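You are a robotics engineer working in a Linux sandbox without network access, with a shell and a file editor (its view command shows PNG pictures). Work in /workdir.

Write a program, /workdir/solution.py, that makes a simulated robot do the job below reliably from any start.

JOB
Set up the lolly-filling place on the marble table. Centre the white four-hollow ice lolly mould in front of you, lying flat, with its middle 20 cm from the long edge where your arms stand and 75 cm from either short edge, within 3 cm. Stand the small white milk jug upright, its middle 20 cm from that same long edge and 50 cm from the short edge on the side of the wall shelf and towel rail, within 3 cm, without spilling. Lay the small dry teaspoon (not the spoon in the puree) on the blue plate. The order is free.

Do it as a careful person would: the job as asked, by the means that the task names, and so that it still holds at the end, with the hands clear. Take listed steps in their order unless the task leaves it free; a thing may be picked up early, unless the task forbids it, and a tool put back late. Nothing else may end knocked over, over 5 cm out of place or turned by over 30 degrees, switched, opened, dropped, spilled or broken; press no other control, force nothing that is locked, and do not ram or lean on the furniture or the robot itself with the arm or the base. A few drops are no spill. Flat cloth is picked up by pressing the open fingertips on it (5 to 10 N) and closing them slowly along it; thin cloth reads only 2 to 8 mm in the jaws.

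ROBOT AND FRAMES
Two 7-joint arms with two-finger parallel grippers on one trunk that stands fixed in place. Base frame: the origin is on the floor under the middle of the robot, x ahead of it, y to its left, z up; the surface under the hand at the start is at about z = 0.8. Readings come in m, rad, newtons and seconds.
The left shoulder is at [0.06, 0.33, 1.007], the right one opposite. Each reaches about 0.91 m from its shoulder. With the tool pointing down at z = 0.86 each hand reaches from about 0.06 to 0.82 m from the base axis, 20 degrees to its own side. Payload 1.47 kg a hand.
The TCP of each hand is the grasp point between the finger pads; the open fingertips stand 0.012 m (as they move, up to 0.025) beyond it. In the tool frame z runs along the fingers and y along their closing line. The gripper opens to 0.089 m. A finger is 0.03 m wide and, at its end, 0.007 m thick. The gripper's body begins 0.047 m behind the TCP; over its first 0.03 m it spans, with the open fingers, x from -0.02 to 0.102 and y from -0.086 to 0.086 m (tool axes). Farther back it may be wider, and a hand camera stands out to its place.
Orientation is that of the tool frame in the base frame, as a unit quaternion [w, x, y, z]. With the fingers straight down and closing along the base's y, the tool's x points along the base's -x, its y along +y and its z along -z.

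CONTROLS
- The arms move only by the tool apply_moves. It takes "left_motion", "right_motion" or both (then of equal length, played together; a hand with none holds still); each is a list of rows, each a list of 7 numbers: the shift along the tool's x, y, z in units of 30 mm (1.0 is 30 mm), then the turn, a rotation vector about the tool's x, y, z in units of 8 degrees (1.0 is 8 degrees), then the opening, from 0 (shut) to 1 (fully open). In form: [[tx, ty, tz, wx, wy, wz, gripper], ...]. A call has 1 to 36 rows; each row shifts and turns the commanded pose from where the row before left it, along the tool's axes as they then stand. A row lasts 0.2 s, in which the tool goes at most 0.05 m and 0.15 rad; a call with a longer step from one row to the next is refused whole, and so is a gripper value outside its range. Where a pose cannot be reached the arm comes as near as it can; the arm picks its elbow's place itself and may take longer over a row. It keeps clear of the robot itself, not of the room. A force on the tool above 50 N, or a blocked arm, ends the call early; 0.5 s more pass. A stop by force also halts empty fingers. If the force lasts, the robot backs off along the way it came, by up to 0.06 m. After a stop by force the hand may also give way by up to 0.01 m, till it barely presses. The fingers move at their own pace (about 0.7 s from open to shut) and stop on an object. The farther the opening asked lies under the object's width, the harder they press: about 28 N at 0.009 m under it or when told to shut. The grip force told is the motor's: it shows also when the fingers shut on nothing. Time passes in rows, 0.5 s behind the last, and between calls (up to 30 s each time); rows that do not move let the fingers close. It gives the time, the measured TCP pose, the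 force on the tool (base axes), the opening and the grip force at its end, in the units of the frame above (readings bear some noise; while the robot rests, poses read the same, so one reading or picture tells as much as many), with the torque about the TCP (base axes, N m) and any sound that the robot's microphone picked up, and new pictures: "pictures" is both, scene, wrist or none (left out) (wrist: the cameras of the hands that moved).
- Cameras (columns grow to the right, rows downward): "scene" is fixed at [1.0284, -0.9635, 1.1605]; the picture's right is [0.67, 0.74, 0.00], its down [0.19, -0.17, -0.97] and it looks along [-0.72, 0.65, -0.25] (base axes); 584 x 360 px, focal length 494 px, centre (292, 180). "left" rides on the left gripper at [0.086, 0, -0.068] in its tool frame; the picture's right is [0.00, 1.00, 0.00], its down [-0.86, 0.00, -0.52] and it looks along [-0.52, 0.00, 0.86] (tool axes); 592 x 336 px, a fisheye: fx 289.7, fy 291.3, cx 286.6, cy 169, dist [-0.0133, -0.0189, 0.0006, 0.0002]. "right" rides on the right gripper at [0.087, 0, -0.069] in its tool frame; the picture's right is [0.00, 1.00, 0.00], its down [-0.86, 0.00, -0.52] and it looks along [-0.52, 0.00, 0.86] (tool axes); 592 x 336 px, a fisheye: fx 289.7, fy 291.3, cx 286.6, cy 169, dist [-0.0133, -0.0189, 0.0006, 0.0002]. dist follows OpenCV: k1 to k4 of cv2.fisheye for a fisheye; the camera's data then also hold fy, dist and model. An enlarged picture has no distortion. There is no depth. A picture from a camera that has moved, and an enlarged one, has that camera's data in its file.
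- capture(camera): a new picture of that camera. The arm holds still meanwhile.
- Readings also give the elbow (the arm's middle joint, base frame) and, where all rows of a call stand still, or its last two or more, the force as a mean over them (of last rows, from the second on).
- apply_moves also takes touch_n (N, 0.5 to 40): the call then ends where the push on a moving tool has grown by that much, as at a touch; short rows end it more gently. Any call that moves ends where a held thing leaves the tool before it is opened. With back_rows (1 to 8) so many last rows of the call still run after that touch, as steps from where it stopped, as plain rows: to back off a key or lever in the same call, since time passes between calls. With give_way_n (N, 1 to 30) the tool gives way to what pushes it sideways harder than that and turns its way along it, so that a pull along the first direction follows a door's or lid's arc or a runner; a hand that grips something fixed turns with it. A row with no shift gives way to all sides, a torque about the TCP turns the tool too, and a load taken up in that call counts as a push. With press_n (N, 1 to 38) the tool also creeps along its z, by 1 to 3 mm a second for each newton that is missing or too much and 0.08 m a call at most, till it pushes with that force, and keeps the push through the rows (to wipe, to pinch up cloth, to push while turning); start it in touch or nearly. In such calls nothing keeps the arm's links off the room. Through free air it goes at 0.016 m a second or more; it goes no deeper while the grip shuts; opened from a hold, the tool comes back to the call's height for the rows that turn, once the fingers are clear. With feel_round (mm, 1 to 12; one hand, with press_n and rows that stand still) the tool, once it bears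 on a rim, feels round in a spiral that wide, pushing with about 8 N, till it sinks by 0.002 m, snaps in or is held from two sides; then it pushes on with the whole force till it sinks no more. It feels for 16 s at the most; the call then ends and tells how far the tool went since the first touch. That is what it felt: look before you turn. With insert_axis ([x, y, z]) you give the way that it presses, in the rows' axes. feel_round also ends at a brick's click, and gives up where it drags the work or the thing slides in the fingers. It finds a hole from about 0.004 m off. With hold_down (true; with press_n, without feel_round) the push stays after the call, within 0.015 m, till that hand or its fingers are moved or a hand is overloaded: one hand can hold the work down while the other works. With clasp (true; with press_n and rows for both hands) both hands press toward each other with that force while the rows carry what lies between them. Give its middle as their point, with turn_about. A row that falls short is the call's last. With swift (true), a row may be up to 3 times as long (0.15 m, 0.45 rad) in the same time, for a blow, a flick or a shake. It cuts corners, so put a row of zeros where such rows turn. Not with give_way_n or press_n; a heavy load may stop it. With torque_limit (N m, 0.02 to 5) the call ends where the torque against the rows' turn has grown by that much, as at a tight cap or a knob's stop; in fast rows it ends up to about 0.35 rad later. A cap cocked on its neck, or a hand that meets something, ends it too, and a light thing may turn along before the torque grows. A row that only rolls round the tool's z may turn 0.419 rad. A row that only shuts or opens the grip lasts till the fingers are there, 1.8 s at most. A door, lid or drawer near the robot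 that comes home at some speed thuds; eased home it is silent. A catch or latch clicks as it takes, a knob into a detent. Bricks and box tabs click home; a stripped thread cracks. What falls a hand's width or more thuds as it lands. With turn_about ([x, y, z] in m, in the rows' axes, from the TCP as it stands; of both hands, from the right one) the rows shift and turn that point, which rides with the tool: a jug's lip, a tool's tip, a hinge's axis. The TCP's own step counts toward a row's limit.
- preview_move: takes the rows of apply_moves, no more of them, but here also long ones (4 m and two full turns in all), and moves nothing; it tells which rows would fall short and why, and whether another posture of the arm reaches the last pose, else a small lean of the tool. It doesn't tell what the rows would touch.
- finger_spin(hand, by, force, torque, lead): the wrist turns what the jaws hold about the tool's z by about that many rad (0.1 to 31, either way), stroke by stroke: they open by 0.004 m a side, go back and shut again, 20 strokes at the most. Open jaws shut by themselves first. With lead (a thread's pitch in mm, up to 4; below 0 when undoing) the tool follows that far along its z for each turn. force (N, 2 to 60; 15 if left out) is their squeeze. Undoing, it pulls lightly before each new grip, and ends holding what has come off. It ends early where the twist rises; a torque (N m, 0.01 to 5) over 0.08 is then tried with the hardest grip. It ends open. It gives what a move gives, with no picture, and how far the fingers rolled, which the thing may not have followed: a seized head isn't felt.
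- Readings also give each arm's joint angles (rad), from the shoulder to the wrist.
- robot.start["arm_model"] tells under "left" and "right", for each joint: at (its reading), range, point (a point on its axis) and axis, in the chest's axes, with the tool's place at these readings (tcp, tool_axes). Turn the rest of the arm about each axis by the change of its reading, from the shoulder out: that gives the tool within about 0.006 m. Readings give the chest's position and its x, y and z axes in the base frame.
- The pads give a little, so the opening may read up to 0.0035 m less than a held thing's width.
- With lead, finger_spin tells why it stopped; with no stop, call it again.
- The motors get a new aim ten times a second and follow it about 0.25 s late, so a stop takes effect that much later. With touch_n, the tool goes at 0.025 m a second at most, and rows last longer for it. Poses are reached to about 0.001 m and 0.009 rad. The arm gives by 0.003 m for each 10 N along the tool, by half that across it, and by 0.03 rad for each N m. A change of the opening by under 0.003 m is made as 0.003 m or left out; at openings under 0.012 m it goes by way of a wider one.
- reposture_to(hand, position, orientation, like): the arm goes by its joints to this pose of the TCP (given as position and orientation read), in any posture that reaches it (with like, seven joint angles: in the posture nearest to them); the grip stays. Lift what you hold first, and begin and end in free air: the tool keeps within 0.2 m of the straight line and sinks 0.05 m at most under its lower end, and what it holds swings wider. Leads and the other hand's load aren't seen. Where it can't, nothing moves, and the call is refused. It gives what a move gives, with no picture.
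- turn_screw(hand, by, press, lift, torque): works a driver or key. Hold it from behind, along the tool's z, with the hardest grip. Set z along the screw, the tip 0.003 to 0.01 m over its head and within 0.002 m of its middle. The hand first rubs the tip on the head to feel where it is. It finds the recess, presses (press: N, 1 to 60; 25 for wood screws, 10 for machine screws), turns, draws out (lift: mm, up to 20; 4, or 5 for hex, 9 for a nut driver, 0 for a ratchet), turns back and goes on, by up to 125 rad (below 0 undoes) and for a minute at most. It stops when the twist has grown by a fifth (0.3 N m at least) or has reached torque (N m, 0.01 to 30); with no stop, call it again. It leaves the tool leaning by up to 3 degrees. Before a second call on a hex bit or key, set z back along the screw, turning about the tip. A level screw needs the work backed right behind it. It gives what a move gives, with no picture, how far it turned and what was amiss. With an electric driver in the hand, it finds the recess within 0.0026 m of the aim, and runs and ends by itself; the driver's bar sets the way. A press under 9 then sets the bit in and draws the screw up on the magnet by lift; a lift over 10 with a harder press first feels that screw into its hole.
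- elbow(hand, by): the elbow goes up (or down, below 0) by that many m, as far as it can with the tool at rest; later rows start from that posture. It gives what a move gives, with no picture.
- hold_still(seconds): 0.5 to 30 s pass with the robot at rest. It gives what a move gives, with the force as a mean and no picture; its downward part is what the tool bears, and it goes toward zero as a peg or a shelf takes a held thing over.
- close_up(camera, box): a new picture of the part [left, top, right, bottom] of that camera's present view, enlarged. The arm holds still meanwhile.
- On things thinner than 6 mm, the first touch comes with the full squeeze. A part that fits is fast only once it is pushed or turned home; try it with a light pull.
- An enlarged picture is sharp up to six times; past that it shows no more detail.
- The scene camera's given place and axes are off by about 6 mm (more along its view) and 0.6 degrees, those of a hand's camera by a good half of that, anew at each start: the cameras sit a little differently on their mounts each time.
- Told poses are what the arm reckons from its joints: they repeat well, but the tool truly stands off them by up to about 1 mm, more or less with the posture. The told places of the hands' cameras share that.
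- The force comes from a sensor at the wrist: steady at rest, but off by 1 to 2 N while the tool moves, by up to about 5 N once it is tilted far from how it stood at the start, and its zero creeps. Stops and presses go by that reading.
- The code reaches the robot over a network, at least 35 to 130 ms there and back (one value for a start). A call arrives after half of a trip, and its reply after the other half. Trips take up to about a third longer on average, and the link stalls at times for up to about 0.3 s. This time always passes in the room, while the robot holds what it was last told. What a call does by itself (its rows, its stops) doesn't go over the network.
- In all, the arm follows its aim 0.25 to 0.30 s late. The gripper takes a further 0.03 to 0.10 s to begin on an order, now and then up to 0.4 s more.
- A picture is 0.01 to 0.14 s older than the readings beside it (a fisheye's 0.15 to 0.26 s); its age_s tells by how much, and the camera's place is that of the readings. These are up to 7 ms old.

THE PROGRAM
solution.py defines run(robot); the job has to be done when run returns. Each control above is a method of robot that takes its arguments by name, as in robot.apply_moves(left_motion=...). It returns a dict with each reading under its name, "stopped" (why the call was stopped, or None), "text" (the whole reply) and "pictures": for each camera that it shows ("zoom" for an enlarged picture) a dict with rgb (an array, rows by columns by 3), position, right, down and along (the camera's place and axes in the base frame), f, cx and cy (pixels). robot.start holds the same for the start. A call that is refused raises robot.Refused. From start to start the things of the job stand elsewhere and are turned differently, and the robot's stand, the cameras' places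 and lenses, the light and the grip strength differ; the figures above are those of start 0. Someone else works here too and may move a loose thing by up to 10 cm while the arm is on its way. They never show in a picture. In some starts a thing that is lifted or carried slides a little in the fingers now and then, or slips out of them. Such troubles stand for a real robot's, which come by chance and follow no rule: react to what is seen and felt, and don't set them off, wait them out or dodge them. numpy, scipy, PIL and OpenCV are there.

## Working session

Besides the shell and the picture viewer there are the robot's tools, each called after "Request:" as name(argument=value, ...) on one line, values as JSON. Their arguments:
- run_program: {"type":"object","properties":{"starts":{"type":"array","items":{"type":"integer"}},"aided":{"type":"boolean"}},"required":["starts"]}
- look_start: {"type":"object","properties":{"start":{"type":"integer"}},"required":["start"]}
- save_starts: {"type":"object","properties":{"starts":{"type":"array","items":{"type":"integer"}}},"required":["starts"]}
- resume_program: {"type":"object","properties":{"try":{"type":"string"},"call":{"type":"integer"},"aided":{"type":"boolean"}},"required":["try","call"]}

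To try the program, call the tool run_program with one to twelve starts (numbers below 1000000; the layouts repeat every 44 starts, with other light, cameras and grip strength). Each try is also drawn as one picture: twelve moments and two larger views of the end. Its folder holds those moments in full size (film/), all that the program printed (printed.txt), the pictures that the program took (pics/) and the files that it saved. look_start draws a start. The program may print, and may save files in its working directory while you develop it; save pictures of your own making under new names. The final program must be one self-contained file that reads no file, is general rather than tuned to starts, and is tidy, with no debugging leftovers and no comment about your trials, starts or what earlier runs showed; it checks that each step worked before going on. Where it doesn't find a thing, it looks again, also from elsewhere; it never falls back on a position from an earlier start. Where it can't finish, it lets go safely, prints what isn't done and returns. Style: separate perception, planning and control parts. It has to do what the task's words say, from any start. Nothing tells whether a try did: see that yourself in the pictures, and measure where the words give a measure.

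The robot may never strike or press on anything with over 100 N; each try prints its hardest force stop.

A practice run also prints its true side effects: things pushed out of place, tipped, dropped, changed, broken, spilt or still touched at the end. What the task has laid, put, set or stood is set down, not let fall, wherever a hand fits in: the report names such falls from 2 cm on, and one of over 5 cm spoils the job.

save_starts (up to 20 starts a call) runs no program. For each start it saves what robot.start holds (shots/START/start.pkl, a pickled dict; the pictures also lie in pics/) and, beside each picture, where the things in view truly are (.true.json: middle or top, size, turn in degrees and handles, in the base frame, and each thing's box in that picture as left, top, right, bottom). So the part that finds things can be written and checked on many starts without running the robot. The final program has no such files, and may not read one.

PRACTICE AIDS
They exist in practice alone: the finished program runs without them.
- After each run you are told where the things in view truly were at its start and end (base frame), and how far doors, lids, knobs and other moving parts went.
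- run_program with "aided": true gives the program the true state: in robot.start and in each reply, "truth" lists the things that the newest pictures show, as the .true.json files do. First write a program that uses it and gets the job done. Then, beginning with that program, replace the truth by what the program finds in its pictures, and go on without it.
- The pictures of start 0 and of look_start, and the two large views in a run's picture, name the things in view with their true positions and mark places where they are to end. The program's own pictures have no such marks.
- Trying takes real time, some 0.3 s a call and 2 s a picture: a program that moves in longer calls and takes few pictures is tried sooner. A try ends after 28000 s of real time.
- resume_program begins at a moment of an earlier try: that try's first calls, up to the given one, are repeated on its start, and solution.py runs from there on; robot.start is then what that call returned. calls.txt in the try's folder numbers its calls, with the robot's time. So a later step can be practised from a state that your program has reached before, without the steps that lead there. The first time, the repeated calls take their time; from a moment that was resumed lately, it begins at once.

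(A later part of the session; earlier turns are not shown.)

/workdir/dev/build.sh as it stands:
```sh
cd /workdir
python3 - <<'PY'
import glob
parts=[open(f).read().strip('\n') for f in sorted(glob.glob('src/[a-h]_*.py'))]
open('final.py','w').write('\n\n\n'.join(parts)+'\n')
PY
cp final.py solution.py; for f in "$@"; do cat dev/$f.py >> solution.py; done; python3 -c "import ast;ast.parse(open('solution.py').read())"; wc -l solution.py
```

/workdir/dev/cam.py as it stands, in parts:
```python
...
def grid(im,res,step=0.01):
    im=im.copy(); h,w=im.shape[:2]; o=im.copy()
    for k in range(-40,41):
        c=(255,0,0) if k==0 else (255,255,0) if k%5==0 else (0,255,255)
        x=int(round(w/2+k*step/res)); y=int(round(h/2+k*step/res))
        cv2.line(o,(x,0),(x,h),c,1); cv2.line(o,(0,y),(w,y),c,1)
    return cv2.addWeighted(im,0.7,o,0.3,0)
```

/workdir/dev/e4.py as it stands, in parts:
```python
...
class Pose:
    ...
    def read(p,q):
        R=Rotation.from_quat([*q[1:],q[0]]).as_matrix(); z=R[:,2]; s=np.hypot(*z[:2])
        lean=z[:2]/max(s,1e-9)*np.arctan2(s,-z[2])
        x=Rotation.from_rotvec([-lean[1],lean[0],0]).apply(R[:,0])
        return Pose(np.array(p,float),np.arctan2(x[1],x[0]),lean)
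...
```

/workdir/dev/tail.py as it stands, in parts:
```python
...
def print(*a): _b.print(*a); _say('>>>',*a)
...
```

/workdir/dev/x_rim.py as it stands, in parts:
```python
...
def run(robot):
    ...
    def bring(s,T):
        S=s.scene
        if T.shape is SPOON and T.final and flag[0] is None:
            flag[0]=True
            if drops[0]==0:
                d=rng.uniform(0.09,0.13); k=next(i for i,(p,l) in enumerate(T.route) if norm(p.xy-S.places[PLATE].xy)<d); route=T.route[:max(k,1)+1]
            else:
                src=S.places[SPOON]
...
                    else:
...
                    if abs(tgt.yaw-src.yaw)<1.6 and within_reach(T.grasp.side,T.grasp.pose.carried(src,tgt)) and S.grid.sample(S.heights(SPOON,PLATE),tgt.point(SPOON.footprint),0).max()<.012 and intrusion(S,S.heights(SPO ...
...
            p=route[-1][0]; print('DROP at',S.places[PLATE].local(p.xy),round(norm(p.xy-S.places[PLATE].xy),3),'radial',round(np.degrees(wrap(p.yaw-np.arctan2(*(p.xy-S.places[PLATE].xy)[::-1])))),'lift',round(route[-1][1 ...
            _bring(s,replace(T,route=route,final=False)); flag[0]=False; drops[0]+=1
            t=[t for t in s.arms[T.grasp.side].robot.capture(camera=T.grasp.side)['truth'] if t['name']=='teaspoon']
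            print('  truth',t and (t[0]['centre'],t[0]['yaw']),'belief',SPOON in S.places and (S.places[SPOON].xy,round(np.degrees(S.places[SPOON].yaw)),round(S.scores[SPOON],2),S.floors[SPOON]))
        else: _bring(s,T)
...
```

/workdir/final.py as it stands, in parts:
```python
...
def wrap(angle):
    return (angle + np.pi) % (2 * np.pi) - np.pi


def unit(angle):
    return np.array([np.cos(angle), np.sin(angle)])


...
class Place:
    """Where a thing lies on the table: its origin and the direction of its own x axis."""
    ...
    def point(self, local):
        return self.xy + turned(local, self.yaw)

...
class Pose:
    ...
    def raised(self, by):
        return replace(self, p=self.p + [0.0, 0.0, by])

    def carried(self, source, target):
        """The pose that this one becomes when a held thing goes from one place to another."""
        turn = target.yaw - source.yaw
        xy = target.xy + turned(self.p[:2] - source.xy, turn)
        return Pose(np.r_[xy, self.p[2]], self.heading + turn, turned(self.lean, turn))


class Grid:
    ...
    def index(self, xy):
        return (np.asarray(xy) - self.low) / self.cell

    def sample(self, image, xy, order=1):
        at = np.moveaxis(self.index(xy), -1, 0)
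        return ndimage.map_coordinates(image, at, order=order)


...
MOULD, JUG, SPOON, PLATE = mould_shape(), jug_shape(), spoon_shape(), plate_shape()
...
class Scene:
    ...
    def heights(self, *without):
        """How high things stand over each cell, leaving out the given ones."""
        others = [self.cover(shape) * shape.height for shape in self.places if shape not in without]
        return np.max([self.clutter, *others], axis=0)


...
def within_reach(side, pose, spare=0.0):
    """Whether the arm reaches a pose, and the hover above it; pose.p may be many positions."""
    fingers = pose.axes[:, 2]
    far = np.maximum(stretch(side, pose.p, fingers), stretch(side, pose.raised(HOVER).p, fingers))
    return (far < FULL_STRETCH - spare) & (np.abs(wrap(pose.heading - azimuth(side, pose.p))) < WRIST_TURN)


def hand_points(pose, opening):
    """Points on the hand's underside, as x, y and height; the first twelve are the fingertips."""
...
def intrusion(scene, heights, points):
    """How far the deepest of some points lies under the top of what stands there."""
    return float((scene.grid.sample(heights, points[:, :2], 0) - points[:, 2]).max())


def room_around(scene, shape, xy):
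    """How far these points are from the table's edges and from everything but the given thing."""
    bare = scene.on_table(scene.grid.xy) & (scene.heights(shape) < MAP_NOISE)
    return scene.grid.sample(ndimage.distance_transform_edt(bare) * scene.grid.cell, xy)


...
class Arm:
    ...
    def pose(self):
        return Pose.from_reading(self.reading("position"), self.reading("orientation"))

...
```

Request:
resume_program(try="017_start51", call=238, aided=true)

```text
start 51: the program ran to its end; ended at 859 s after 162 calls; force stops 0; side effects: none; picture: runs/019_start51/film.png
truly, at the start (base frame, m): milk jug middle [0.3, -0.268, 0.85], turned -90.0 degrees; marble table top [0.6, 0.15, 0.8], turned -90.0 degrees; teaspoon middle [0.65, -0.1, 0.807], turned -90.0 degrees; dessert plate top [0.38, 0.43, 0.806], turned -90.0 degrees; ice lolly mould middle [0.604, 0.078, 0.813], turned -137.0 degrees; lolly stick middle [0.514, -0.235, 0.821], turned -87.0 degrees; spoon middle [0.619, 0.346, 0.857], turned -50.0 degrees; bowl middle [0.652, 0.307, 0.837], turned -90.0 degrees; lolly stick middle [0.534, -0.235, 0.821], turned -92.0 degrees; side plate middle [0.38, 0.43, 0.81], turned -90.0 degrees; lolly stick middle [0.555, -0.235, 0.821], turned -88.0 degrees; saucer middle [0.545, -0.235, 0.81], turned -90.0 degrees; lolly stick middle [0.576, -0.235, 0.821], turned -94.0 degrees; lettuce middle [0.808, 0.269, 0.844], turned -90.0 degrees
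truly, at the end (base frame, m): milk jug middle [0.377, -0.11, 0.85], turned -88.0 degrees; marble table top [0.6, 0.15, 0.8], turned -90.0 degrees; teaspoon middle [0.375, 0.435, 0.813], turned -84.0 degrees; dessert plate top [0.376, 0.436, 0.806], turned -84.0 degrees; ice lolly mould middle [0.364, 0.151, 0.813], turned -90.0 degrees; dial middle [0.52, 0.62, 0.848], turned to 0.0 degrees (shut 0.0, open 355.0); side plate middle [0.376, 0.436, 0.81], turned -84.0 degrees; kitchen timer middle [0.52, 0.62, 0.817], turned -102.0 degrees; banana middle [0.5, 0.78, 0.819], turned -78.0 degrees; silicone spatula middle [0.57, -0.47, 0.806], turned -8.0 degrees
truly, parts that move: dial turns from 0 (shut) to 355 (open) degrees: 0 at the start, 0 to 0 on the way, 0 at the end
teaspoon: not made out from above, looking from other sides
teaspoon: it does not show where it was
teaspoon: not made out from above, looking from other sides
teaspoon: not made out from above, looking from other sides
teaspoon: the jaws closed to 0 mm, which is not its width
teaspoon: not made out from above, looking from other sides
teaspoon: not made out from above, looking from other sides
mould: it slipped out of the fingers
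The mould, the jug and the teaspoon are in place.
```

```bash
cd /workdir && python3 - <<'EOF'
s=open('dev/x_rim.py').read()
a=s.index("                for _ in range(200):"); b=s.index("                route=[(src,.03)")
s=s[:a]+'''                for _ in range(3000):
                    if drops[0]<3:
                        an=rng.uniform(-2.9,-0.9); yaw=an+rng.choice([-1,1])*np.pi/2+rng.uniform(-.15,.15)
                        tgt=Place(S.places[PLATE].xy+rng.uniform(0.099,0.112)*unit(an)-rng.uniform(-.05,.05)*unit(yaw),yaw)
                    else:
                        M=S.places[MOULD]; yaw=M.yaw+rng.choice([0,np.pi/2,np.pi,-np.pi/2])+rng.uniform(-.1,.1)
                        tgt=Place(M.point(rng.uniform([-.12,-.16],[.1,.16])),yaw)
                        rm=room_around(S,SPOON,tgt.point(SPOON.footprint))
                        if not (0.001<rm.min() and rm.mean()<0.014): continue
                    tgt=Place(tgt.xy,src.yaw+wrap(tgt.yaw-src.yaw))
                    if abs(tgt.yaw-src.yaw)<1.6 and within_reach(T.grasp.side,T.grasp.pose.carried(src,tgt)) and S.grid.sample(S.heights(SPOON,PLATE),tgt.point(SPOON.footprint),0).max()<.012 and intrusion(S,S.heights(SPOON),hand_points(T.grasp.pose.carried(src,tgt).raised(.033),.022))<0: break
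                else: tgt=src; print('no target')
'''+s[b:]
s=s.replace("route=[(src,.03),(tgt,.03)]","route=[(src,.033),(tgt,.033)]").replace("d=rng.uniform(0.06,0.15)","d=rng.uniform(0.09,0.13)")
s=s.replace("if T.shape is SPOON and T.final and flag[0] is None:","if T.shape is SPOON and T.final and flag[0] is None:")
open('dev/x_rim.py','w').write(s)
EOF
bash dev/build.sh tail x_rim
```

```text
1448 solution.py
```

Request:
run_program(starts=[47,52,56,62,68,70], aided=true)

```text
start 47: the program ran to its end; ended at 332 s after 157 calls; force stops 0; side effects: teaspoon was let fall 3 cm into its place; picture: runs/020_start47/film.png
truly, at the start (base frame, m): milk jug middle [0.3, -0.368, 0.85], turned -90.0 degrees; marble table top [0.6, 0.05, 0.8], turned -90.0 degrees; teaspoon middle [0.65, -0.2, 0.807], turned -90.0 degrees; dessert plate top [0.38, 0.33, 0.806], turned -90.0 degrees; ice lolly mould middle [0.604, -0.022, 0.813], turned -137.0 degrees; lolly stick middle [0.514, -0.335, 0.821], turned -87.0 degrees; spoon middle [0.619, 0.246, 0.857], turned -50.0 degrees; lolly stick middle [0.534, -0.335, 0.821], turned -92.0 degrees; side plate middle [0.38, 0.33, 0.81], turned -90.0 degrees; bowl middle [0.652, 0.207, 0.837], turned -90.0 degrees; lolly stick middle [0.555, -0.335, 0.821], turned -88.0 degrees; saucer middle [0.545, -0.335, 0.81], turned -90.0 degrees; lolly stick middle [0.576, -0.335, 0.821], turned -94.0 degrees; lettuce middle [0.808, 0.169, 0.844], turned -90.0 degrees; dial middle [0.52, 0.52, 0.848], turned to 0.0 degrees (shut 0.0, open 355.0); kitchen timer middle [0.52, 0.52, 0.817], turned -102.0 degrees
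truly, at the end (base frame, m): milk jug middle [0.3, -0.368, 0.85], turned -90.0 degrees; marble table top [0.6, 0.05, 0.8], turned -90.0 degrees; teaspoon middle [0.378, 0.333, 0.811], turned -67.0 degrees; dessert plate top [0.38, 0.33, 0.806], turned -90.0 degrees; ice lolly mould middle [0.604, -0.022, 0.813], turned -137.0 degrees; dial middle [0.52, 0.52, 0.848], turned to 0.0 degrees (shut 0.0, open 355.0); banana middle [0.5, 0.68, 0.819], turned -78.0 degrees; kitchen timer middle [0.52, 0.52, 0.817], turned -102.0 degrees; side plate middle [0.38, 0.33, 0.81], turned -90.0 degrees; silicone spatula middle [0.57, -0.57, 0.806], turned -8.0 degrees; lolly stick middle [0.514, -0.335, 0.821], turned -87.0 degrees; lolly stick middle [0.534, -0.335, 0.821], turned -92.0 degrees; lolly stick middle [0.555, -0.335, 0.821], turned -88.0 degrees; saucer middle [0.545, -0.335, 0.81], turned -90.0 degrees; lolly stick middle [0.576, -0.335, 0.821], turned -94.0 degrees
truly, parts that move: dial turns from 0 (shut) to 355 (open) degrees: 0 at the start, 0 to 0 on the way, 0 at the end; kitchen scale tare button slides from 0 (shut) to 2 (open) mm: -0 at the start, -0 to -0 on the way, -0 at the end
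teaspoon: it does not show where it was
DROP at [ 0.0044 -0.1067] 0.107 radial 86 lift 0.03
teaspoon: it slipped out of the fingers
  truth ([0.365, 0.025, 0.805], -39.0) belief (array([0.364 , 0.0254]), -40, np.float64(0.58), 0.0)
teaspoon: the jaws closed to 0 mm, which is not its width
episode 0 done True goes 5
DROP at [0.0764 0.0828] 0.113 radial 61 lift 0.033
teaspoon: it slipped out of the fingers
  truth ([0.378, 0.33, 0.811], 4.0) belief (array([0.3783, 0.3306]), 5, np.float64(0.75), 0.007)
episode 1 done True goes 0
DROP at [-0.0996 -0.041 ] 0.108 radial 107 lift 0.033
  truth ([0.231, 0.261, 0.808], -71.0) belief (array([0.2298, 0.2629]), -67, np.float64(0.56), 0.0)
episode 2 done True goes 1
no target
DROP at [-0.0007 -0.003 ] 0.003 radial 35 lift 0.033
  truth ([0.378, 0.333, 0.811], -67.0) belief (array([0.3776, 0.3324]), -67, np.float64(0.77), 0.007)
episode 3 done True goes 0

start 52: the program ran to its end; ended at 616 s after 282 calls; force stops 0; side effects: timer was pushed out of place; dessert plate was pushed out of place; picture: runs/020_start52/film.png
truly, at the start (base frame, m): milk jug middle [0.35, -0.418, 0.85], turned -90.0 degrees; marble table top [0.65, 0.0, 0.8], turned -90.0 degrees; teaspoon middle [0.7, -0.25, 0.807], turned -90.0 degrees; dessert plate top [0.43, 0.28, 0.806], turned -90.0 degrees; ice lolly mould middle [0.654, -0.072, 0.813], turned -137.0 degrees; lolly stick middle [0.564, -0.385, 0.821], turned -87.0 degrees; lolly stick middle [0.584, -0.385, 0.821], turned -92.0 degrees; lolly stick middle [0.605, -0.385, 0.821], turned -88.0 degrees; saucer middle [0.595, -0.385, 0.81], turned -90.0 degrees; lolly stick middle [0.626, -0.385, 0.821], turned -94.0 degrees; side plate middle [0.43, 0.28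, 0.81], turned -90.0 degrees; spoon middle [0.669, 0.196, 0.857], turned -50.0 degrees; bowl middle [0.702, 0.157, 0.837], turned -90.0 degrees; silicone spatula middle [0.62, -0.62, 0.806], turned -8.0 degrees
truly, at the end (base frame, m): milk jug middle [0.35, -0.418, 0.85], turned -90.0 degrees; marble table top [0.65, 0.0, 0.8], turned -90.0 degrees; teaspoon middle [0.542, 0.393, 0.813], turned -52.0 degrees; dessert plate top [0.543, 0.394, 0.806], turned -91.0 degrees; ice lolly mould middle [0.654, -0.072, 0.813], turned -137.0 degrees; banana middle [0.55, 0.63, 0.819], turned -78.0 degrees; dial middle [0.603, 0.509, 0.848], turned to 0.0 degrees (shut 0.0, open 355.0); kitchen timer middle [0.603, 0.509, 0.817], turned -88.0 degrees; side plate middle [0.543, 0.394, 0.81], turned -91.0 degrees; lolly stick middle [0.564, -0.385, 0.821], turned -87.0 degrees; lolly stick middle [0.584, -0.385, 0.821], turned -92.0 degrees; lolly stick middle [0.605, -0.385, 0.821], turned -88.0 degrees; saucer middle [0.595, -0.385, 0.81], turned -90.0 degrees; silicone spatula middle [0.62, -0.62, 0.806], turned -8.0 degrees
truly, parts that move: dial turns from 0 (shut) to 355 (open) degrees: 0 at the start, 0 to 0 on the way, 0 at the end; kitchen scale tare button slides from 0 (shut) to 2 (open) mm: -0 at the start, -0 to -0 on the way, -0 at the end
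teaspoon: it slipped out of the fingers
DROP at [-0.0013 -0.091 ] 0.091 radial 109 lift 0.03
  truth ([0.426, 0.194, 0.82], 41.0) belief (array([0.4257, 0.1946]), 43, np.float64(0.68), 0.007)
teaspoon: the jaws closed to 0 mm, which is not its width
teaspoon: the jaws closed to 0 mm, which is not its width
teaspoon: not made out from above, looking from other sides
teaspoon: not made out from above, looking from other sides
episode 0 done True goes 6
DROP at [ 0.0613 -0.0828] 0.103 radial 80 lift 0.033
  truth ([0.472, 0.186, 0.807], 28.0) belief (array([0.4679, 0.185 ]), 29, np.float64(0.59), 0.0)
teaspoon: the jaws closed to 0 mm, which is not its width
teaspoon: it slipped out of the fingers
episode 1 done True goes 3
DROP at [0.0847 0.0704] 0.11 radial 89 lift 0.033
  truth ([0.322, 0.247, 0.807], -53.0) belief (array([0.3268, 0.2565]), -64, np.float64(0.58), 0.0)
teaspoon: it slipped out of the fingers
teaspoon: not made out from above, looking from other sides
episode 2 done True goes 2
no target
DROP at [-0.001   0.0028] 0.003 radial 16 lift 0.033
  truth ([0.542, 0.393, 0.813], -52.0) belief (array([0.5377, 0.396 ]), -51, np.float64(0.74), 0.007)
episode 3 done True goes 0

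start 56: the program ran to its end; ended at 580 s after 262 calls; force stops 0; side effects: teaspoon was let fall 2 cm into its place; picture: runs/020_start56/film.png
truly, at the start (base frame, m): milk jug middle [0.3, -0.418, 0.85], turned -90.0 degrees; marble table top [0.6, 0.0, 0.8], turned -90.0 degrees; teaspoon middle [0.65, -0.25, 0.807], turned -90.0 degrees; dessert plate top [0.38, 0.28, 0.806], turned -90.0 degrees; ice lolly mould middle [0.604, -0.072, 0.813], turned -137.0 degrees; lolly stick middle [0.514, -0.385, 0.821], turned -87.0 degrees; lolly stick middle [0.534, -0.385, 0.821], turned -92.0 degrees; lolly stick middle [0.555, -0.385, 0.821], turned -88.0 degrees; saucer middle [0.545, -0.385, 0.81], turned -90.0 degrees; spoon middle [0.619, 0.196, 0.857], turned -50.0 degrees; lolly stick middle [0.576, -0.385, 0.821], turned -94.0 degrees; bowl middle [0.652, 0.157, 0.837], turned -90.0 degrees; side plate middle [0.38, 0.28, 0.81], turned -90.0 degrees; linen drawer middle [0.407, -0.295, 0.698], slid to 0.0 (shut 0.0, open 0.34); silicone spatula middle [0.57, -0.62, 0.806], turned -8.0 degrees; lettuce middle [0.808, 0.119, 0.844], turned -90.0 degrees
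truly, at the end (base frame, m): milk jug middle [0.3, -0.418, 0.85], turned -90.0 degrees; marble table top [0.6, 0.0, 0.8], turned -90.0 degrees; teaspoon middle [0.38, 0.279, 0.813], turned 130.0 degrees; dessert plate top [0.379, 0.281, 0.806], turned -88.0 degrees; ice lolly mould middle [0.604, -0.072, 0.813], turned -137.0 degrees; banana middle [0.5, 0.63, 0.819], turned -78.0 degrees; dial middle [0.52, 0.47, 0.848], turned to 0.0 degrees (shut 0.0, open 355.0); kitchen timer middle [0.52, 0.47, 0.817], turned -102.0 degrees; lolly stick middle [0.514, -0.385, 0.821], turned -87.0 degrees; lolly stick middle [0.534, -0.385, 0.821], turned -92.0 degrees; silicone spatula middle [0.57, -0.62, 0.806], turned -8.0 degrees; lolly stick middle [0.555, -0.385, 0.821], turned -88.0 degrees; saucer middle [0.545, -0.385, 0.81], turned -90.0 degrees; lolly stick middle [0.576, -0.385, 0.821], turned -94.0 degrees; side plate middle [0.379, 0.281, 0.81], turned -88.0 degrees
truly, parts that move: linen drawer slides from 0 (shut) to 340 (open) mm: 0 at the start, 0 to 0 on the way, 0 at the end; dial turns from 0 (shut) to 355 (open) degrees: 0 at the start, 0 to 0 on the way, 0 at the end; kitchen scale tare button slides from 0 (shut) to 2 (open) mm: -0 at the start, -0 to -0 on the way, -0 at the end
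DROP at [ 0.0303 -0.1063] 0.111 radial 102 lift 0.03
teaspoon: it does not show where it was
  truth ([0.353, -0.264, 0.807], 173.0) belief (array([ 0.3536, -0.2643]), 174, np.float64(0.67), 0.0)
episode 0 done True goes 3
DROP at [0.0036 0.1089] 0.109 radial -79 lift 0.033
  truth ([0.381, 0.171, 0.807], -171.0) belief (array([0.3835, 0.1703]), -171, np.float64(0.61), 0.0)
teaspoon: the jaws closed to 0 mm, which is not its width
teaspoon: the jaws closed to 0 mm, which is not its width
episode 1 done True goes 4
DROP at [-0.0821 -0.0647] 0.105 radial -107 lift 0.033
  truth ([0.297, 0.202, 0.807], 125.0) belief (array([0.2974, 0.2008]), 124, np.float64(0.53), 0.0)
teaspoon: not made out from above, looking from other sides
teaspoon: the jaws closed to 0 mm, which is not its width
teaspoon: not made out from above, looking from other sides
teaspoon: not made out from above, looking from other sides
teaspoon: the jaws closed to 0 mm, which is not its width
teaspoon: not made out from above, looking from other sides
teaspoon: not made out from above, looking from other sides
episode 2 done True goes 4
no target
DROP at [-0.0024  0.002 ] 0.003 radial 168 lift 0.033
  truth ([0.38, 0.279, 0.813], 130.0) belief (array([0.38  , 0.2781]), 130, np.float64(0.73), 0.007)
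episode 3 done True goes 0

start 62: the program ran to its end; ended at 419 s after 200 calls; force stops 0; side effects: teaspoon was let fall 3 cm into its place; picture: runs/020_start62/film.png
truly, at the start (base frame, m): milk jug middle [0.3, -0.318, 0.85], turned -90.0 degrees; marble table top [0.6, 0.1, 0.8], turned -90.0 degrees; teaspoon middle [0.65, -0.15, 0.807], turned -90.0 degrees; dessert plate top [0.38, 0.38, 0.806], turned -90.0 degrees; ice lolly mould middle [0.604, 0.028, 0.813], turned -137.0 degrees; spoon middle [0.619, 0.296, 0.857], turned -50.0 degrees; bowl middle [0.652, 0.257, 0.837], turned -90.0 degrees; lolly stick middle [0.514, -0.285, 0.821], turned -87.0 degrees; lolly stick middle [0.534, -0.285, 0.821], turned -92.0 degrees; side plate middle [0.38, 0.38, 0.81], turned -90.0 degrees; lolly stick middle [0.555, -0.285, 0.821], turned -88.0 degrees; saucer middle [0.545, -0.285, 0.81], turned -90.0 degrees; lolly stick middle [0.576, -0.285, 0.821], turned -94.0 degrees; lettuce middle [0.808, 0.219, 0.844], turned -90.0 degrees
truly, at the end (base frame, m): milk jug middle [0.3, -0.318, 0.85], turned -90.0 degrees; marble table top [0.6, 0.1, 0.8], turned -90.0 degrees; teaspoon middle [0.285, 0.314, 0.807], turned -43.0 degrees; dessert plate top [0.38, 0.382, 0.806], turned -89.0 degrees; ice lolly mould middle [0.604, 0.028, 0.813], turned -137.0 degrees; dial middle [0.52, 0.57, 0.848], turned to 0.0 degrees (shut 0.0, open 355.0); kitchen timer middle [0.52, 0.57, 0.817], turned -102.0 degrees; side plate middle [0.38, 0.382, 0.81], turned -89.0 degrees; banana middle [0.5, 0.73, 0.819], turned -78.0 degrees; silicone spatula middle [0.57, -0.52, 0.806], turned -8.0 degrees; lolly stick middle [0.514, -0.285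, 0.821], turned -87.0 degrees
truly, parts that move: dial turns from 0 (shut) to 355 (open) degrees: 0 at the start, 0 to 0 on the way, 0 at the end
DROP at [0.0131 0.0878] 0.089 radial 82 lift 0.03
  truth ([0.373, 0.284, 0.819], -34.0) belief (array([0.3691, 0.2853]), -34, np.float64(0.64), 0.007)
episode 0 done True goes 2
DROP at [0.096  0.0295] 0.1 radial 81 lift 0.033
teaspoon: not made out from above, looking from other sides
  truth ([0.267, 0.346, 0.807], -72.0) belief (array([0.2819, 0.3485]), -86, np.float64(0.42), 0.0)
teaspoon: not made out from above, looking from other sides
teaspoon: it does not show where it was
teaspoon: not made out from above, looking from other sides
teaspoon: not made out from above, looking from other sides
teaspoon: it does not show where it was
teaspoon: not made out from above, looking from other sides
episode 1 done True goes 7
DROP at [0.0834 0.0801] 0.116 radial 106 lift 0.033
  truth ([0.285, 0.314, 0.807], -43.0) belief (array([0.2976, 0.3239]), -61, np.float64(0.54), 0.0)
teaspoon: not made out from above, looking from other sides
episode 2 done False goes 9

start 68: the program ran to its end; ended at 308 s after 146 calls; force stops 0; side effects: none; picture: runs/020_start68/film.png
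truly, at the start (base frame, m): milk jug middle [0.3, -0.268, 0.85], turned -90.0 degrees; marble table top [0.6, 0.15, 0.8], turned -90.0 degrees; teaspoon middle [0.65, -0.1, 0.807], turned -90.0 degrees; dessert plate top [0.38, 0.43, 0.806], turned -90.0 degrees; ice lolly mould middle [0.604, 0.078, 0.813], turned -137.0 degrees; spoon middle [0.619, 0.346, 0.857], turned -50.0 degrees; side plate middle [0.38, 0.43, 0.81], turned -90.0 degrees; bowl middle [0.652, 0.307, 0.837], turned -90.0 degrees; lolly stick middle [0.514, -0.235, 0.821], turned -87.0 degrees; lolly stick middle [0.534, -0.235, 0.821], turned -92.0 degrees; lolly stick middle [0.555, -0.235, 0.821], turned -88.0 degrees; saucer middle [0.545, -0.235, 0.81], turned -90.0 degrees; lolly stick middle [0.576, -0.235, 0.821], turned -94.0 degrees
truly, at the end (base frame, m): milk jug middle [0.3, -0.268, 0.85], turned -90.0 degrees; marble table top [0.6, 0.15, 0.8], turned -90.0 degrees; teaspoon middle [0.329, 0.349, 0.807], turned -40.0 degrees; dessert plate top [0.381, 0.435, 0.806], turned -88.0 degrees; ice lolly mould middle [0.604, 0.078, 0.813], turned -137.0 degrees; dial middle [0.52, 0.62, 0.848], turned to 0.0 degrees (shut 0.0, open 355.0); side plate middle [0.381, 0.435, 0.81], turned -88.0 degrees; kitchen timer middle [0.52, 0.62, 0.817], turned -102.0 degrees; banana middle [0.5, 0.78, 0.819], turned -78.0 degrees; silicone spatula middle [0.57, -0.47, 0.806], turned -8.0 degrees
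truly, parts that move: dial turns from 0 (shut) to 355 (open) degrees: 0 at the start, 0 to 0 on the way, 0 at the end
DROP at [-0.0067  0.0874] 0.088 radial 69 lift 0.03
teaspoon: it slipped out of the fingers
  truth ([0.353, 0.073, 0.807], -47.0) belief (array([0.3536, 0.071 ]), -46, np.float64(0.69), 0.0)
episode 0 done True goes 2
DROP at [-0.067  -0.0903] 0.112 radial 78 lift 0.033
teaspoon: it slipped out of the fingers
  truth ([0.322, 0.346, 0.818], -45.0) belief (array([0.3218, 0.3443]), -46, np.float64(0.52), 0.0)
teaspoon: the jaws closed to 0 mm, which is not its width
teaspoon: the jaws closed to 0 mm, which is not its width
teaspoon: it slipped out of the fingers
teaspoon: it slipped out of the fingers
episode 1 done False goes 9

start 70: the program ran to its end; ended at 467 s after 232 calls; force stops 0; side effects: none; picture: runs/020_start70/film.png
truly, at the start (base frame, m): milk jug middle [0.3, -0.318, 0.85], turned -90.0 degrees; marble table top [0.6, 0.1, 0.8], turned -90.0 degrees; teaspoon middle [0.65, -0.15, 0.807], turned -90.0 degrees; dessert plate top [0.38, 0.38, 0.806], turned -90.0 degrees; ice lolly mould middle [0.604, 0.028, 0.813], turned -137.0 degrees; lolly stick middle [0.514, -0.285, 0.821], turned -87.0 degrees; lolly stick middle [0.534, -0.285, 0.821], turned -92.0 degrees; lolly stick middle [0.555, -0.285, 0.821], turned -88.0 degrees; side plate middle [0.38, 0.38, 0.81], turned -90.0 degrees; saucer middle [0.545, -0.285, 0.81], turned -90.0 degrees; lolly stick middle [0.576, -0.285, 0.821], turned -94.0 degrees; spoon middle [0.619, 0.296, 0.857], turned -50.0 degrees; bowl middle [0.652, 0.257, 0.837], turned -90.0 degrees
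truly, at the end (base frame, m): milk jug middle [0.3, -0.318, 0.85], turned -90.0 degrees; marble table top [0.6, 0.1, 0.8], turned -90.0 degrees; teaspoon middle [0.379, 0.382, 0.813], turned 171.0 degrees; dessert plate top [0.379, 0.381, 0.806], turned -90.0 degrees; ice lolly mould middle [0.604, 0.028, 0.813], turned -137.0 degrees; dial middle [0.52, 0.57, 0.848], turned to 0.0 degrees (shut 0.0, open 355.0); kitchen timer middle [0.52, 0.57, 0.817], turned -102.0 degrees; side plate middle [0.379, 0.381, 0.81], turned -90.0 degrees; banana middle [0.5, 0.73, 0.819], turned -78.0 degrees; silicone spatula middle [0.57, -0.52, 0.806], turned -8.0 degrees; lolly stick middle [0.514, -0.285, 0.821], turned -87.0 degrees
truly, parts that move: dial turns from 0 (shut) to 355 (open) degrees: 0 at the start, 0 to 0 on the way, 0 at the end
DROP at [-0.0077  0.0889] 0.089 radial 70 lift 0.03
  truth ([0.39, 0.285, 0.819], -10.0) belief (array([0.3901, 0.2893]), -16, np.float64(0.51), 0.007)
teaspoon: it slipped out of the fingers
teaspoon: not made out from above, looking from other sides
episode 0 done True goes 3
DROP at [-0.0183  0.1025] 0.104 radial -88 lift 0.033
  truth ([0.421, 0.28, 0.807], -159.0) belief (array([0.423 , 0.2801]), -157, np.float64(0.59), 0.0)
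teaspoon: the jaws closed to 0 mm, which is not its width
teaspoon: the jaws closed to 0 mm, which is not its width
episode 1 done True goes 4
DROP at [0.0487 0.1068] 0.117 radial -67 lift 0.033
  truth ([0.323, 0.286, 0.807], 169.0) belief (array([0.3239, 0.2875]), 169, np.float64(0.66), 0.0)
teaspoon: the jaws closed to 0 mm, which is not its width
teaspoon: the jaws closed to 0 mm, which is not its width
episode 2 done True goes 4
no target
DROP at [ 0.0004 -0.0021] 0.002 radial 70 lift 0.033
  truth ([0.379, 0.382, 0.813], 171.0) belief (array([0.3789, 0.3829]), 170, np.float64(0.73), 0.007)
episode 3 done True goes 0
```

```bash
cd /workdir; tac runs/020_start52/trace.txt | awk '/DROP at/{n++} n<2{print}' | tac | grep -v "  look" | cut -c1-200 | sed -n '14,90p'
```

```text
    cand [(0.58, [0.327, 0.256], -64), (0.4, [0.318, 0.273], -74), (0.39, [0.432, 0.219], 0)]
  match teaspoon 1 True (0.58, array([0.3268, 0.2565]), -64, 0.0)
== end of go
>>>   truth ([0.322, 0.247, 0.807], -53.0) belief (array([0.3268, 0.2565]), -64, np.float64(0.58), 0.0)
PLAN teaspoon ('left', 0.0, (-0.012, 0), array([0., 0.]), 'floor', 0.02, 0.74, True, 1.51, array([0.4151, 0.3104]), -64, np.float64(0.03000000000000002))
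left to [0.3216 0.2673 0.965 ] v 0.2 t None err [ 0.0009 -0.0001 -0.0001]  [-0.2, -0.3, -0.1] 0.0221 q7 -0.435 elb 1.225 435.9 
    cand [(0.54, [0.329, 0.256], -64), (0.47, [0.351, 0.233], -47), (0.44, [0.319, 0.274], -76)]
  match teaspoon 1 True (0.54, array([0.3285, 0.2558]), -64, 0.0)
left to [0.3233 0.2666 0.905 ] v 0.08 t None err [-0.0001  0.0004  0.0002]  [-0.1, -0.5, -0.1] 0.0221 q7 -0.417 elb 1.2349 438.3 
    cand [(0.53, [0.327, 0.257], -64), (0.46, [0.351, 0.232], -48)]
  unmoved True
left to [0.3233 0.2666 0.865 ] v 0.025 t 4.0 err [-0.0005  0.      0.    ]  [0.0, -0.5, 0.0] 0.0221 q7 -0.405 elb 1.248 441.6 
    cand [(0.56, [0.327, 0.261], -68), (0.49, [0.351, 0.237], -48)]
  unmoved True
left to [0.3228 0.2666 0.82  ] v 0.008 t 3.0 err [0.0009 0.0003 0.0203] stopped in row 17 (left hand): the force on the tool changed [0.0, -0.4, 0.0] 0.0221 q7 -0.394 elb 1.2581 445.9 
left to [0.3237 0.2669 0.8413] v 0.01 t None err [-0.0011 -0.0004  0.0001]  [-0.2, -0.5, -0.6] 0.0221 q7 -0.393 elb 1.2571 446.7 
grip 0.0 0.0076 [1.8, -2.0, 1.8]
left to [0.3241 0.2664 0.855 ] v 0.03 t None err [-0.0007  0.0003 -0.0007]  [0.1, -0.3, -0.3] 0.0064 q7 -0.389 elb 1.251 450.3 
left to [0.41   0.3212 0.855 ] v 0.1 t None err [-0.0003 -0.0002 -0.0003]  [-1.6, -1.3, 0.5] 0.006 q7 -0.649 elb 1.277 452.7 
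    cand [(0.53, [0.492, 0.368], -179), (0.53, [0.492, 0.368], -179), (0.53, [0.492, 0.368], -24)]
  match plate 1 True (0.53, array([0.4915, 0.3677]), -179, 0.0)
left to [0.4861 0.3783 0.8547] v 0.06 t None err [-0.0106 -0.0075  0.    ] stopped in row 9 (left hand): the held thing left the tool;  [0.1, -0.8, -0.4] 0.0 q7 -0.895 elb 1.285 455.2 
>>> teaspoon: it slipped out of the fingers
grip 0.022 0.0221 [-0.2, -0.7, 0.1]
left to [0.4754 0.3712 0.965 ] v 0.08 t None err [-0.0001 -0.0003 -0.0001]  [-0.3, -0.4, 0.0] 0.0221 q7 -0.859 elb 1.28 459.6 
    cand [(0.38, [0.441, 0.399], 97), (0.36, [0.446, 0.366], 117), (0.33, [0.446, 0.432], 81)]
    cand [(0.38, [0.439, 0.403], 96), (0.36, [0.444, 0.37], 116), (0.33, [0.44, 0.43], 86)]
    cand [(0.4, [0.632, 0.362], -105), (0.38, [0.443, 0.394], 97), (0.34, [0.448, 0.364], 117)]
  match teaspoon 1 False (0.54, array([0.4805, 0.3601]), -65, 0.0)
>>> teaspoon: not made out from above, looking from other sides
left to [0.4805 0.3601 1.03  ] v 0.2 t None err [ 0.0006 -0.0004  0.0004]  [-0.2, -0.7, -0.2] 0.0888 q7 -0.939 elb 1.279 462.3 
left to [0.4805 0.3601 1.03  ] v 0.2 t None err [-0.0001  0.0005 -0.0003]  [0.1, -0.4, -0.4] 0.0888 q7 0.227 elb 1.2949 465.7 
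left to [0.4805 0.3601 1.03  ] v 0.2 t None err [-0.0001  0.0009  0.    ]  [-0.2, -0.7, -0.2] 0.0888 q7 1.452 elb 1.3001 469.2 
    cand [(0.38, [0.637, 0.424], 98), (0.38, [0.637, 0.425], 98), (0.36, [0.467, 0.467], -136)]
    cand [(0.4, [0.64, 0.43], 100), (0.37, [0.644, 0.412], -78), (0.36, [0.468, 0.47], -135)]
    cand [(0.38, [0.635, 0.42], 99), (0.38, [0.635, 0.42], 98), (0.37, [0.486, 0.478], -150)]
  match teaspoon 3 False (0.54, array([0.4805, 0.3601]), -65, 0.0)
left to [0.33 0.58 1.1 ] v 0.2 t None err [-0.0002 -0.0002  0.0003]  [0.3, -0.8, -0.9] 0.0888 q7 0.513 elb 1.2441 473.4 
right to [ 0.37   -0.3292  1.072 ] v 0.2 t None err [-0.0009  0.0006 -0.    ]  [0.1, -0.3, 0.6] 0.0888 q7 -1.852 elb 1.286 478.8 
right to [ 0.3924 -0.2     1.1567] v 0.2 t None err [-0.0001  0.0003 -0.0005]  [0.2, -0.3, 0.6] 0.0888 q7 -0.042 elb 1.2369 483.5 
right to [ 0.6113 -0.18    1.1474] v 0.2 t None err [ 0.0004 -0.0006  0.0002]  [0.3, -0.5, 0.3] 0.0888 q7 0.201 elb 1.297 485.9 
right to [ 0.7167 -0.5     1.1155] v 0.2 t None err [0.0011 0.0015 0.0003]  [0.1, -0.2, 0.5] 0.0888 q7 -0.131 elb 1.263 489.0 
right to [ 0.61   -0.31    1.0356] v 0.2 t None err [ 0.0013 -0.0003 -0.0005]  [0.1, -0.3, 0.6] 0.0888 q7 1.873 elb 1.271 493.7 
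right to [ 0.3924 -0.63    1.1567] v 0.2 t None err [-0.0012  0.0002 -0.0001]  [0.4, -0.4, 0.2] 0.0888 q7 -0.885 elb 1.303 498.1 
right to [ 0.33 -0.58  1.1 ] v 0.2 t None err [-0.0008  0.0001 -0.0005]  [0.2, -0.4, 0.7] 0.0888 q7 -0.094 elb 1.2991 501.2 
left to [0.37   0.3292 1.072 ] v 0.2 t None err [ 0.     -0.0004  0.0001]  [0.0, -0.1, -0.4] 0.0888 q7 -0.867 elb 1.1111 506.6 
left to [0.3924 0.2    1.1567] v 0.2 t None err [-0.0006  0.0004 -0.0005]  [-0.7, -0.3, 0.2] 0.0888 q7 0.73 elb 1.265 511.2 
left to [0.6113 0.18   1.1474] v 0.2 t None err [0.0004 0.0004 0.0008]  [-1.1, -0.2, 0.0] 0.0888 q7 0.468 elb 1.3019 513.7 
left to [0.7167 0.5    1.1155] v 0.2 t None err [ 0.0014 -0.0003 -0.0005]  [-0.7, 0.2, 0.3] 0.0888 q7 -0.639 elb 1.2639 516.8 
left to [0.61   0.31   1.0356] v 0.2 t None err [ 0.0001 -0.     -0.0011]  [-0.5, -0.9, 0.0] 0.0888 q7 1.365 elb 1.2442 521.4 
left to [0.3924 0.63   1.1567] v 0.2 t None err [-0.0004  0.0005 -0.0001]  [-0.8, -0.2, 0.1] 0.0888 q7 -0.972 elb 1.302 525.9 
    cand [(0.88, [0.542, 0.393], -180), (0.7, [0.94, 0.401], 2), (0.41, [0.521, 0.402], -178)]
  match plate 12 True (0.88, array([0.5422, 0.3931]), -180, 0.0)
    cand [(0.57, [0.667, -0.085], -47), (0.57, [0.667, -0.085], -47), (0.41, [0.622, -0.127], -47)]
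  match mould 12 True (0.57, array([ 0.6668, -0.0854]), -47, 0.0)
    cand [(0.59, [0.349, -0.4], -89), (0.34, [0.265, 0.0], 92), (0.31, [0.254, -0.05], -80)]
  match jug 12 True (0.59, array([ 0.3489, -0.4002]), -89, 0.0)
    cand [(0.48, [0.321, 0.249], -53), (0.47, [0.679, -0.603], 172), (0.42, [0.556, -0.606], 172)]
    cand [(0.43, [0.56, 0.647], 100), (0.4, [0.68, -0.597], 174), (0.38, [0.322, 0.25], -53)]
    cand [(0.45, [0.559, 0.646], 100), (0.42, [0.559, 0.635], 105), (0.41, [0.944, 0.417], -53)]
  match teaspoon 12 True (0.48, array([0.3212, 0.2487]), -53, 0.0)
== end of go
PLAN teaspoon ('left', 0.0, (0.008, 0), array([0., 0.]), 'floor', 0.0, 0.03, True, 1.17, array([0.5422, 0.3931]), -53, np.float64(0.03000000000000002))
left to [0.326  0.2423 0.965 ] v 0.2 t None err [ 0.0001 -0.0004 -0.0003]  [-0.4, -0.8, 0.1] 0.0223 q7 -1.176 elb 1.2099 544.6 
    cand [(0.68, [0.32, 0.249], -53), (0.68, [0.32, 0.249], -53), (0.4, [0.384, 0.182], 140)]
  match teaspoon 1 True (0.68, array([0.3198, 0.2489]), -53, 0.0)
left to [0.3246 0.2425 0.885 ] v 0.08 t None err [ 0.0004  0.0006 -0.0001]  [-0.5, -0.3, 0.1] 0.0223 q7 -1.215 elb 1.2179 547.3 
    cand [(0.64, [0.317, 0.252], -53), (0.64, [0.317, 0.252], -53)]
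  unmoved True
left to [0.3246 0.2425 0.845 ] v 0.025 t 4.0 err [ 0.0005 -0.0004  0.0004]  [-0.2, -0.5, 0.0] 0.0223 q7 -1.223 elb 1.23 550.4 
    cand [(0.62, [0.319, 0.25], -53), (0.33, [0.383, 0.181], 137)]
  unmoved True
left to [0.3251 0.2421 0.82  ] v 0.008 t 3.0 err [-0.0001 -0.0002  0.0052] stopped in row 15 (left hand): the force on the tool changed [-0.3, -0.3, 0.2] 0.0228 q7 -1.23 elb 1.2401 554.2 
left to [0.325  0.2419 0.8262] v 0.01 t None err [0.     0.0001 0.0003]  [-0.3, -0.6, 0.1] 0.0228 q7 -1.229 elb 1.24 555.0 
grip 0.0 0.0064 [-0.3, -0.5, 0.0]
left to [0.325 0.242 0.835] v 0.03 t None err [-0.0003  0.0004 -0.0004]  [0.0, -0.6, -0.1] 0.0064 q7 -1.223 elb 1.2357 558.6 
left to [0.547  0.3867 0.855 ] v 0.1 t None err [-0.0002 -0.0008  0.0004]  [-0.5, -0.7, -0.5] 0.0064 q7 -1.449 elb 1.257 562.8 
```

```bash
cd /workdir && for r in 62 68; do echo == $r; tac runs/020_start$r/trace.txt | sed '/DROP at/q' | tac | grep -E "look|match|PLAN|>>>|grip|cand" | cut -c1-170 | tail -42; done
```

```text
== 62
PLAN teaspoon ('left', 0.0, (0.008, 0), array([0., 0.]), 'floor', 0.02, 0.45, True, 1.22, array([0.3792, 0.3801]), -61, np.float64(0.03000000000000002))
  look 66 left
    cand [(0.49, [0.298, 0.325], -63), (0.46, [0.289, 0.341], -73), (0.43, [0.276, 0.32], -45)]
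    cand [(0.5, [0.299, 0.325], -62), (0.48, [0.283, 0.315], -43), (0.44, [0.288, 0.343], -73)]
    cand [(0.5, [0.298, 0.325], -64), (0.45, [0.29, 0.341], -73), (0.45, [0.28, 0.31], -39)]
  match teaspoon 1 False (0.54, array([0.2989, 0.3231]), -61, 0.0)
>>> teaspoon: not made out from above, looking from other sides
  look 67 left
  look 68 left
  look 69 left
    cand [(0.46, [0.282, 0.317], -43), (0.42, [0.294, 0.331], -65), (0.41, [0.286, 0.418], -117)]
    cand [(0.52, [0.282, 0.315], -44), (0.43, [0.296, 0.324], -61), (0.42, [0.289, 0.432], -122)]
  match teaspoon 3 True (0.5, array([0.2821, 0.3154]), -44, 0.0)
PLAN teaspoon ('left', 0.0, (0.008, 0), array([0., 0.]), 'floor', 0.02, 1.63, True, 2.55, array([0.3792, 0.3801]), -44, np.float64(0.03000000000000002))
  look 70 left
    cand [(0.55, [0.299, 0.324], -61), (0.54, [0.292, 0.439], -121), (0.5, [0.281, 0.316], -43)]
  match teaspoon 1 True (0.55, array([0.2987, 0.3242]), -61, 0.0)
PLAN teaspoon ('left', 0.0, (0.008, 0), array([0., 0.]), 'floor', 0.02, 0.45, True, 1.22, array([0.3792, 0.3801]), -61, np.float64(0.03000000000000002))
  look 71 left
    cand [(0.51, [0.282, 0.315], -44), (0.5, [0.297, 0.326], -64), (0.45, [0.299, 0.325], 139)]
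  match teaspoon 1 True (0.51, array([0.282 , 0.3146]), -44, 0.007)
PLAN teaspoon ('left', 0.0, (0.008, 0), array([0., 0.]), 'floor', 0.02, 1.63, True, 2.55, array([0.3792, 0.3801]), -44, np.float64(0.03000000000000002))
  look 72 left
    cand [(0.56, [0.298, 0.324], -62), (0.55, [0.291, 0.438], -121), (0.5, [0.291, 0.337], -63)]
  match teaspoon 1 True (0.56, array([0.2983, 0.3241]), -62, 0.0)
PLAN teaspoon ('left', 0.0, (0.008, 0), array([0., 0.]), 'floor', 0.02, 0.45, True, 1.22, array([0.3792, 0.3801]), -62, np.float64(0.03000000000000002))
  look 73 left
    cand [(0.51, [0.281, 0.315], -43), (0.48, [0.297, 0.326], -63), (0.43, [0.3, 0.324], 139)]
  match teaspoon 1 True (0.51, array([0.2814, 0.3154]), -43, 0.007)
PLAN teaspoon ('left', 0.0, (0.008, 0), array([0., 0.]), 'floor', 0.02, 1.63, True, 2.55, array([0.3792, 0.3801]), -43, np.float64(0.03000000000000002))
  look 74 left
    cand [(0.55, [0.299, 0.324], -61), (0.55, [0.291, 0.439], -120), (0.5, [0.29, 0.337], 125)]
  match teaspoon 1 True (0.55, array([0.2986, 0.3243]), -61, 0.0)
PLAN teaspoon ('left', 0.0, (0.008, 0), array([0., 0.]), 'floor', 0.02, 0.45, True, 1.22, array([0.3792, 0.3801]), -61, np.float64(0.03000000000000002))
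  look 75 left
    cand [(0.52, [0.283, 0.315], -44), (0.46, [0.295, 0.332], -67), (0.42, [0.285, 0.35], -76)]
  match teaspoon 1 True (0.52, array([0.2829, 0.3146]), -44, 0.007)
PLAN teaspoon ('left', 0.0, (0.008, 0), array([0., 0.]), 'floor', 0.02, 1.63, True, 2.55, array([0.3792, 0.3801]), -44, np.float64(0.03000000000000002))
  look 76 left
    cand [(0.56, [0.291, 0.439], -120), (0.54, [0.299, 0.324], -62), (0.47, [0.281, 0.35], -74)]
  match teaspoon 1 True (0.54, array([0.2987, 0.324 ]), -62, 0.0)
>>> episode 2 done False goes 9
== 68
grip 0.022 0.022 [-0.3, -0.1, 3.3]
  look 39 left
    cand [(0.58, [0.32, 0.354], -46), (0.52, [0.345, 0.342], -27), (0.49, [0.311, 0.363], -48)]
  match teaspoon 1 True (0.58, array([0.3198, 0.354 ]), -46, 0.007)
PLAN teaspoon ('left', 3.1, (0.053, 0), array([0., 0.]), 'floor', 0.0, 0.12, False, -4.28, array([0.2998, 0.3193]), -46, 0.0)
  look 40 left
    cand [(0.72, [0.321, 0.353], -46), (0.58, [0.312, 0.362], -47), (0.43, [0.347, 0.342], -31)]
  match teaspoon 1 True (0.72, array([0.3212, 0.3528]), -46, 0.007)
  look 41 left
    cand [(0.56, [0.315, 0.359], -46), (0.53, [0.344, 0.342], -28)]
  look 42 left
    cand [(0.69, [0.302, 0.316], -45), (0.54, [0.293, 0.324], -48), (0.38, [0.401, 0.336], -163)]
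  match teaspoon 1 True (0.69, array([0.3022, 0.3157]), -45, 0.0)
PLAN teaspoon ('left', 0.0, (0.008, 0), array([0., 0.]), 'floor', 0.0, 0.34, True, 1.38, array([0.3809, 0.4279]), -45, np.float64(0.03000000000000002))
  look 43 left
    cand [(0.63, [0.303, 0.315], -45), (0.51, [0.293, 0.325], -45), (0.35, [0.311, 0.368], 142)]
  match teaspoon 1 True (0.63, array([0.3025, 0.3147]), -45, 0.0)
  look 44 left
    cand [(0.64, [0.3, 0.316], -46), (0.4, [0.336, 0.348], 169)]
  look 45 left
    cand [(0.65, [0.301, 0.314], -45), (0.4, [0.378, 0.342], -172)]
grip 0.0 0.0065 [-0.4, 0.1, 0.5]
>>> teaspoon: it slipped out of the fingers
grip 0.022 0.022 [-0.1, 0.2, 0.4]
  look 46 left
    cand [(0.66, [0.304, 0.313], -45), (0.46, [0.293, 0.323], -44), (0.35, [0.313, 0.367], 147)]
  match teaspoon 1 True (0.66, array([0.3038, 0.3128]), -45, 0.0)
PLAN teaspoon ('left', 3.1, (0.008, 0), array([0., 0.]), 'floor', 0.0, 0.37, True, 1.42, array([0.3809, 0.4279]), -30, np.float64(0.03000000000000002))
  look 47 left
    cand [(0.74, [0.303, 0.314], -45), (0.58, [0.296, 0.32], -46), (0.44, [0.268, 0.345], 138)]
  match teaspoon 1 True (0.74, array([0.3033, 0.3136]), -45, 0.0)
  look 48 left
    cand [(0.63, [0.302, 0.315], -45), (0.52, [0.408, 0.332], -164)]
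  look 49 left
    cand [(0.58, [0.302, 0.315], -44), (0.48, [0.315, 0.369], 139)]
grip 0.0 0.0065 [0.0, 0.1, 0.5]
>>> teaspoon: it slipped out of the fingers
grip 0.022 0.022 [-0.1, -0.2, 0.4]
  look 50 left
    cand [(0.67, [0.327, 0.349], -38), (0.63, [0.326, 0.349], -37), (0.42, [0.418, 0.338], -157)]
  match teaspoon 1 True (0.67, array([0.3267, 0.3494]), -38, 0.007)
>>> episode 1 done False goes 9
```

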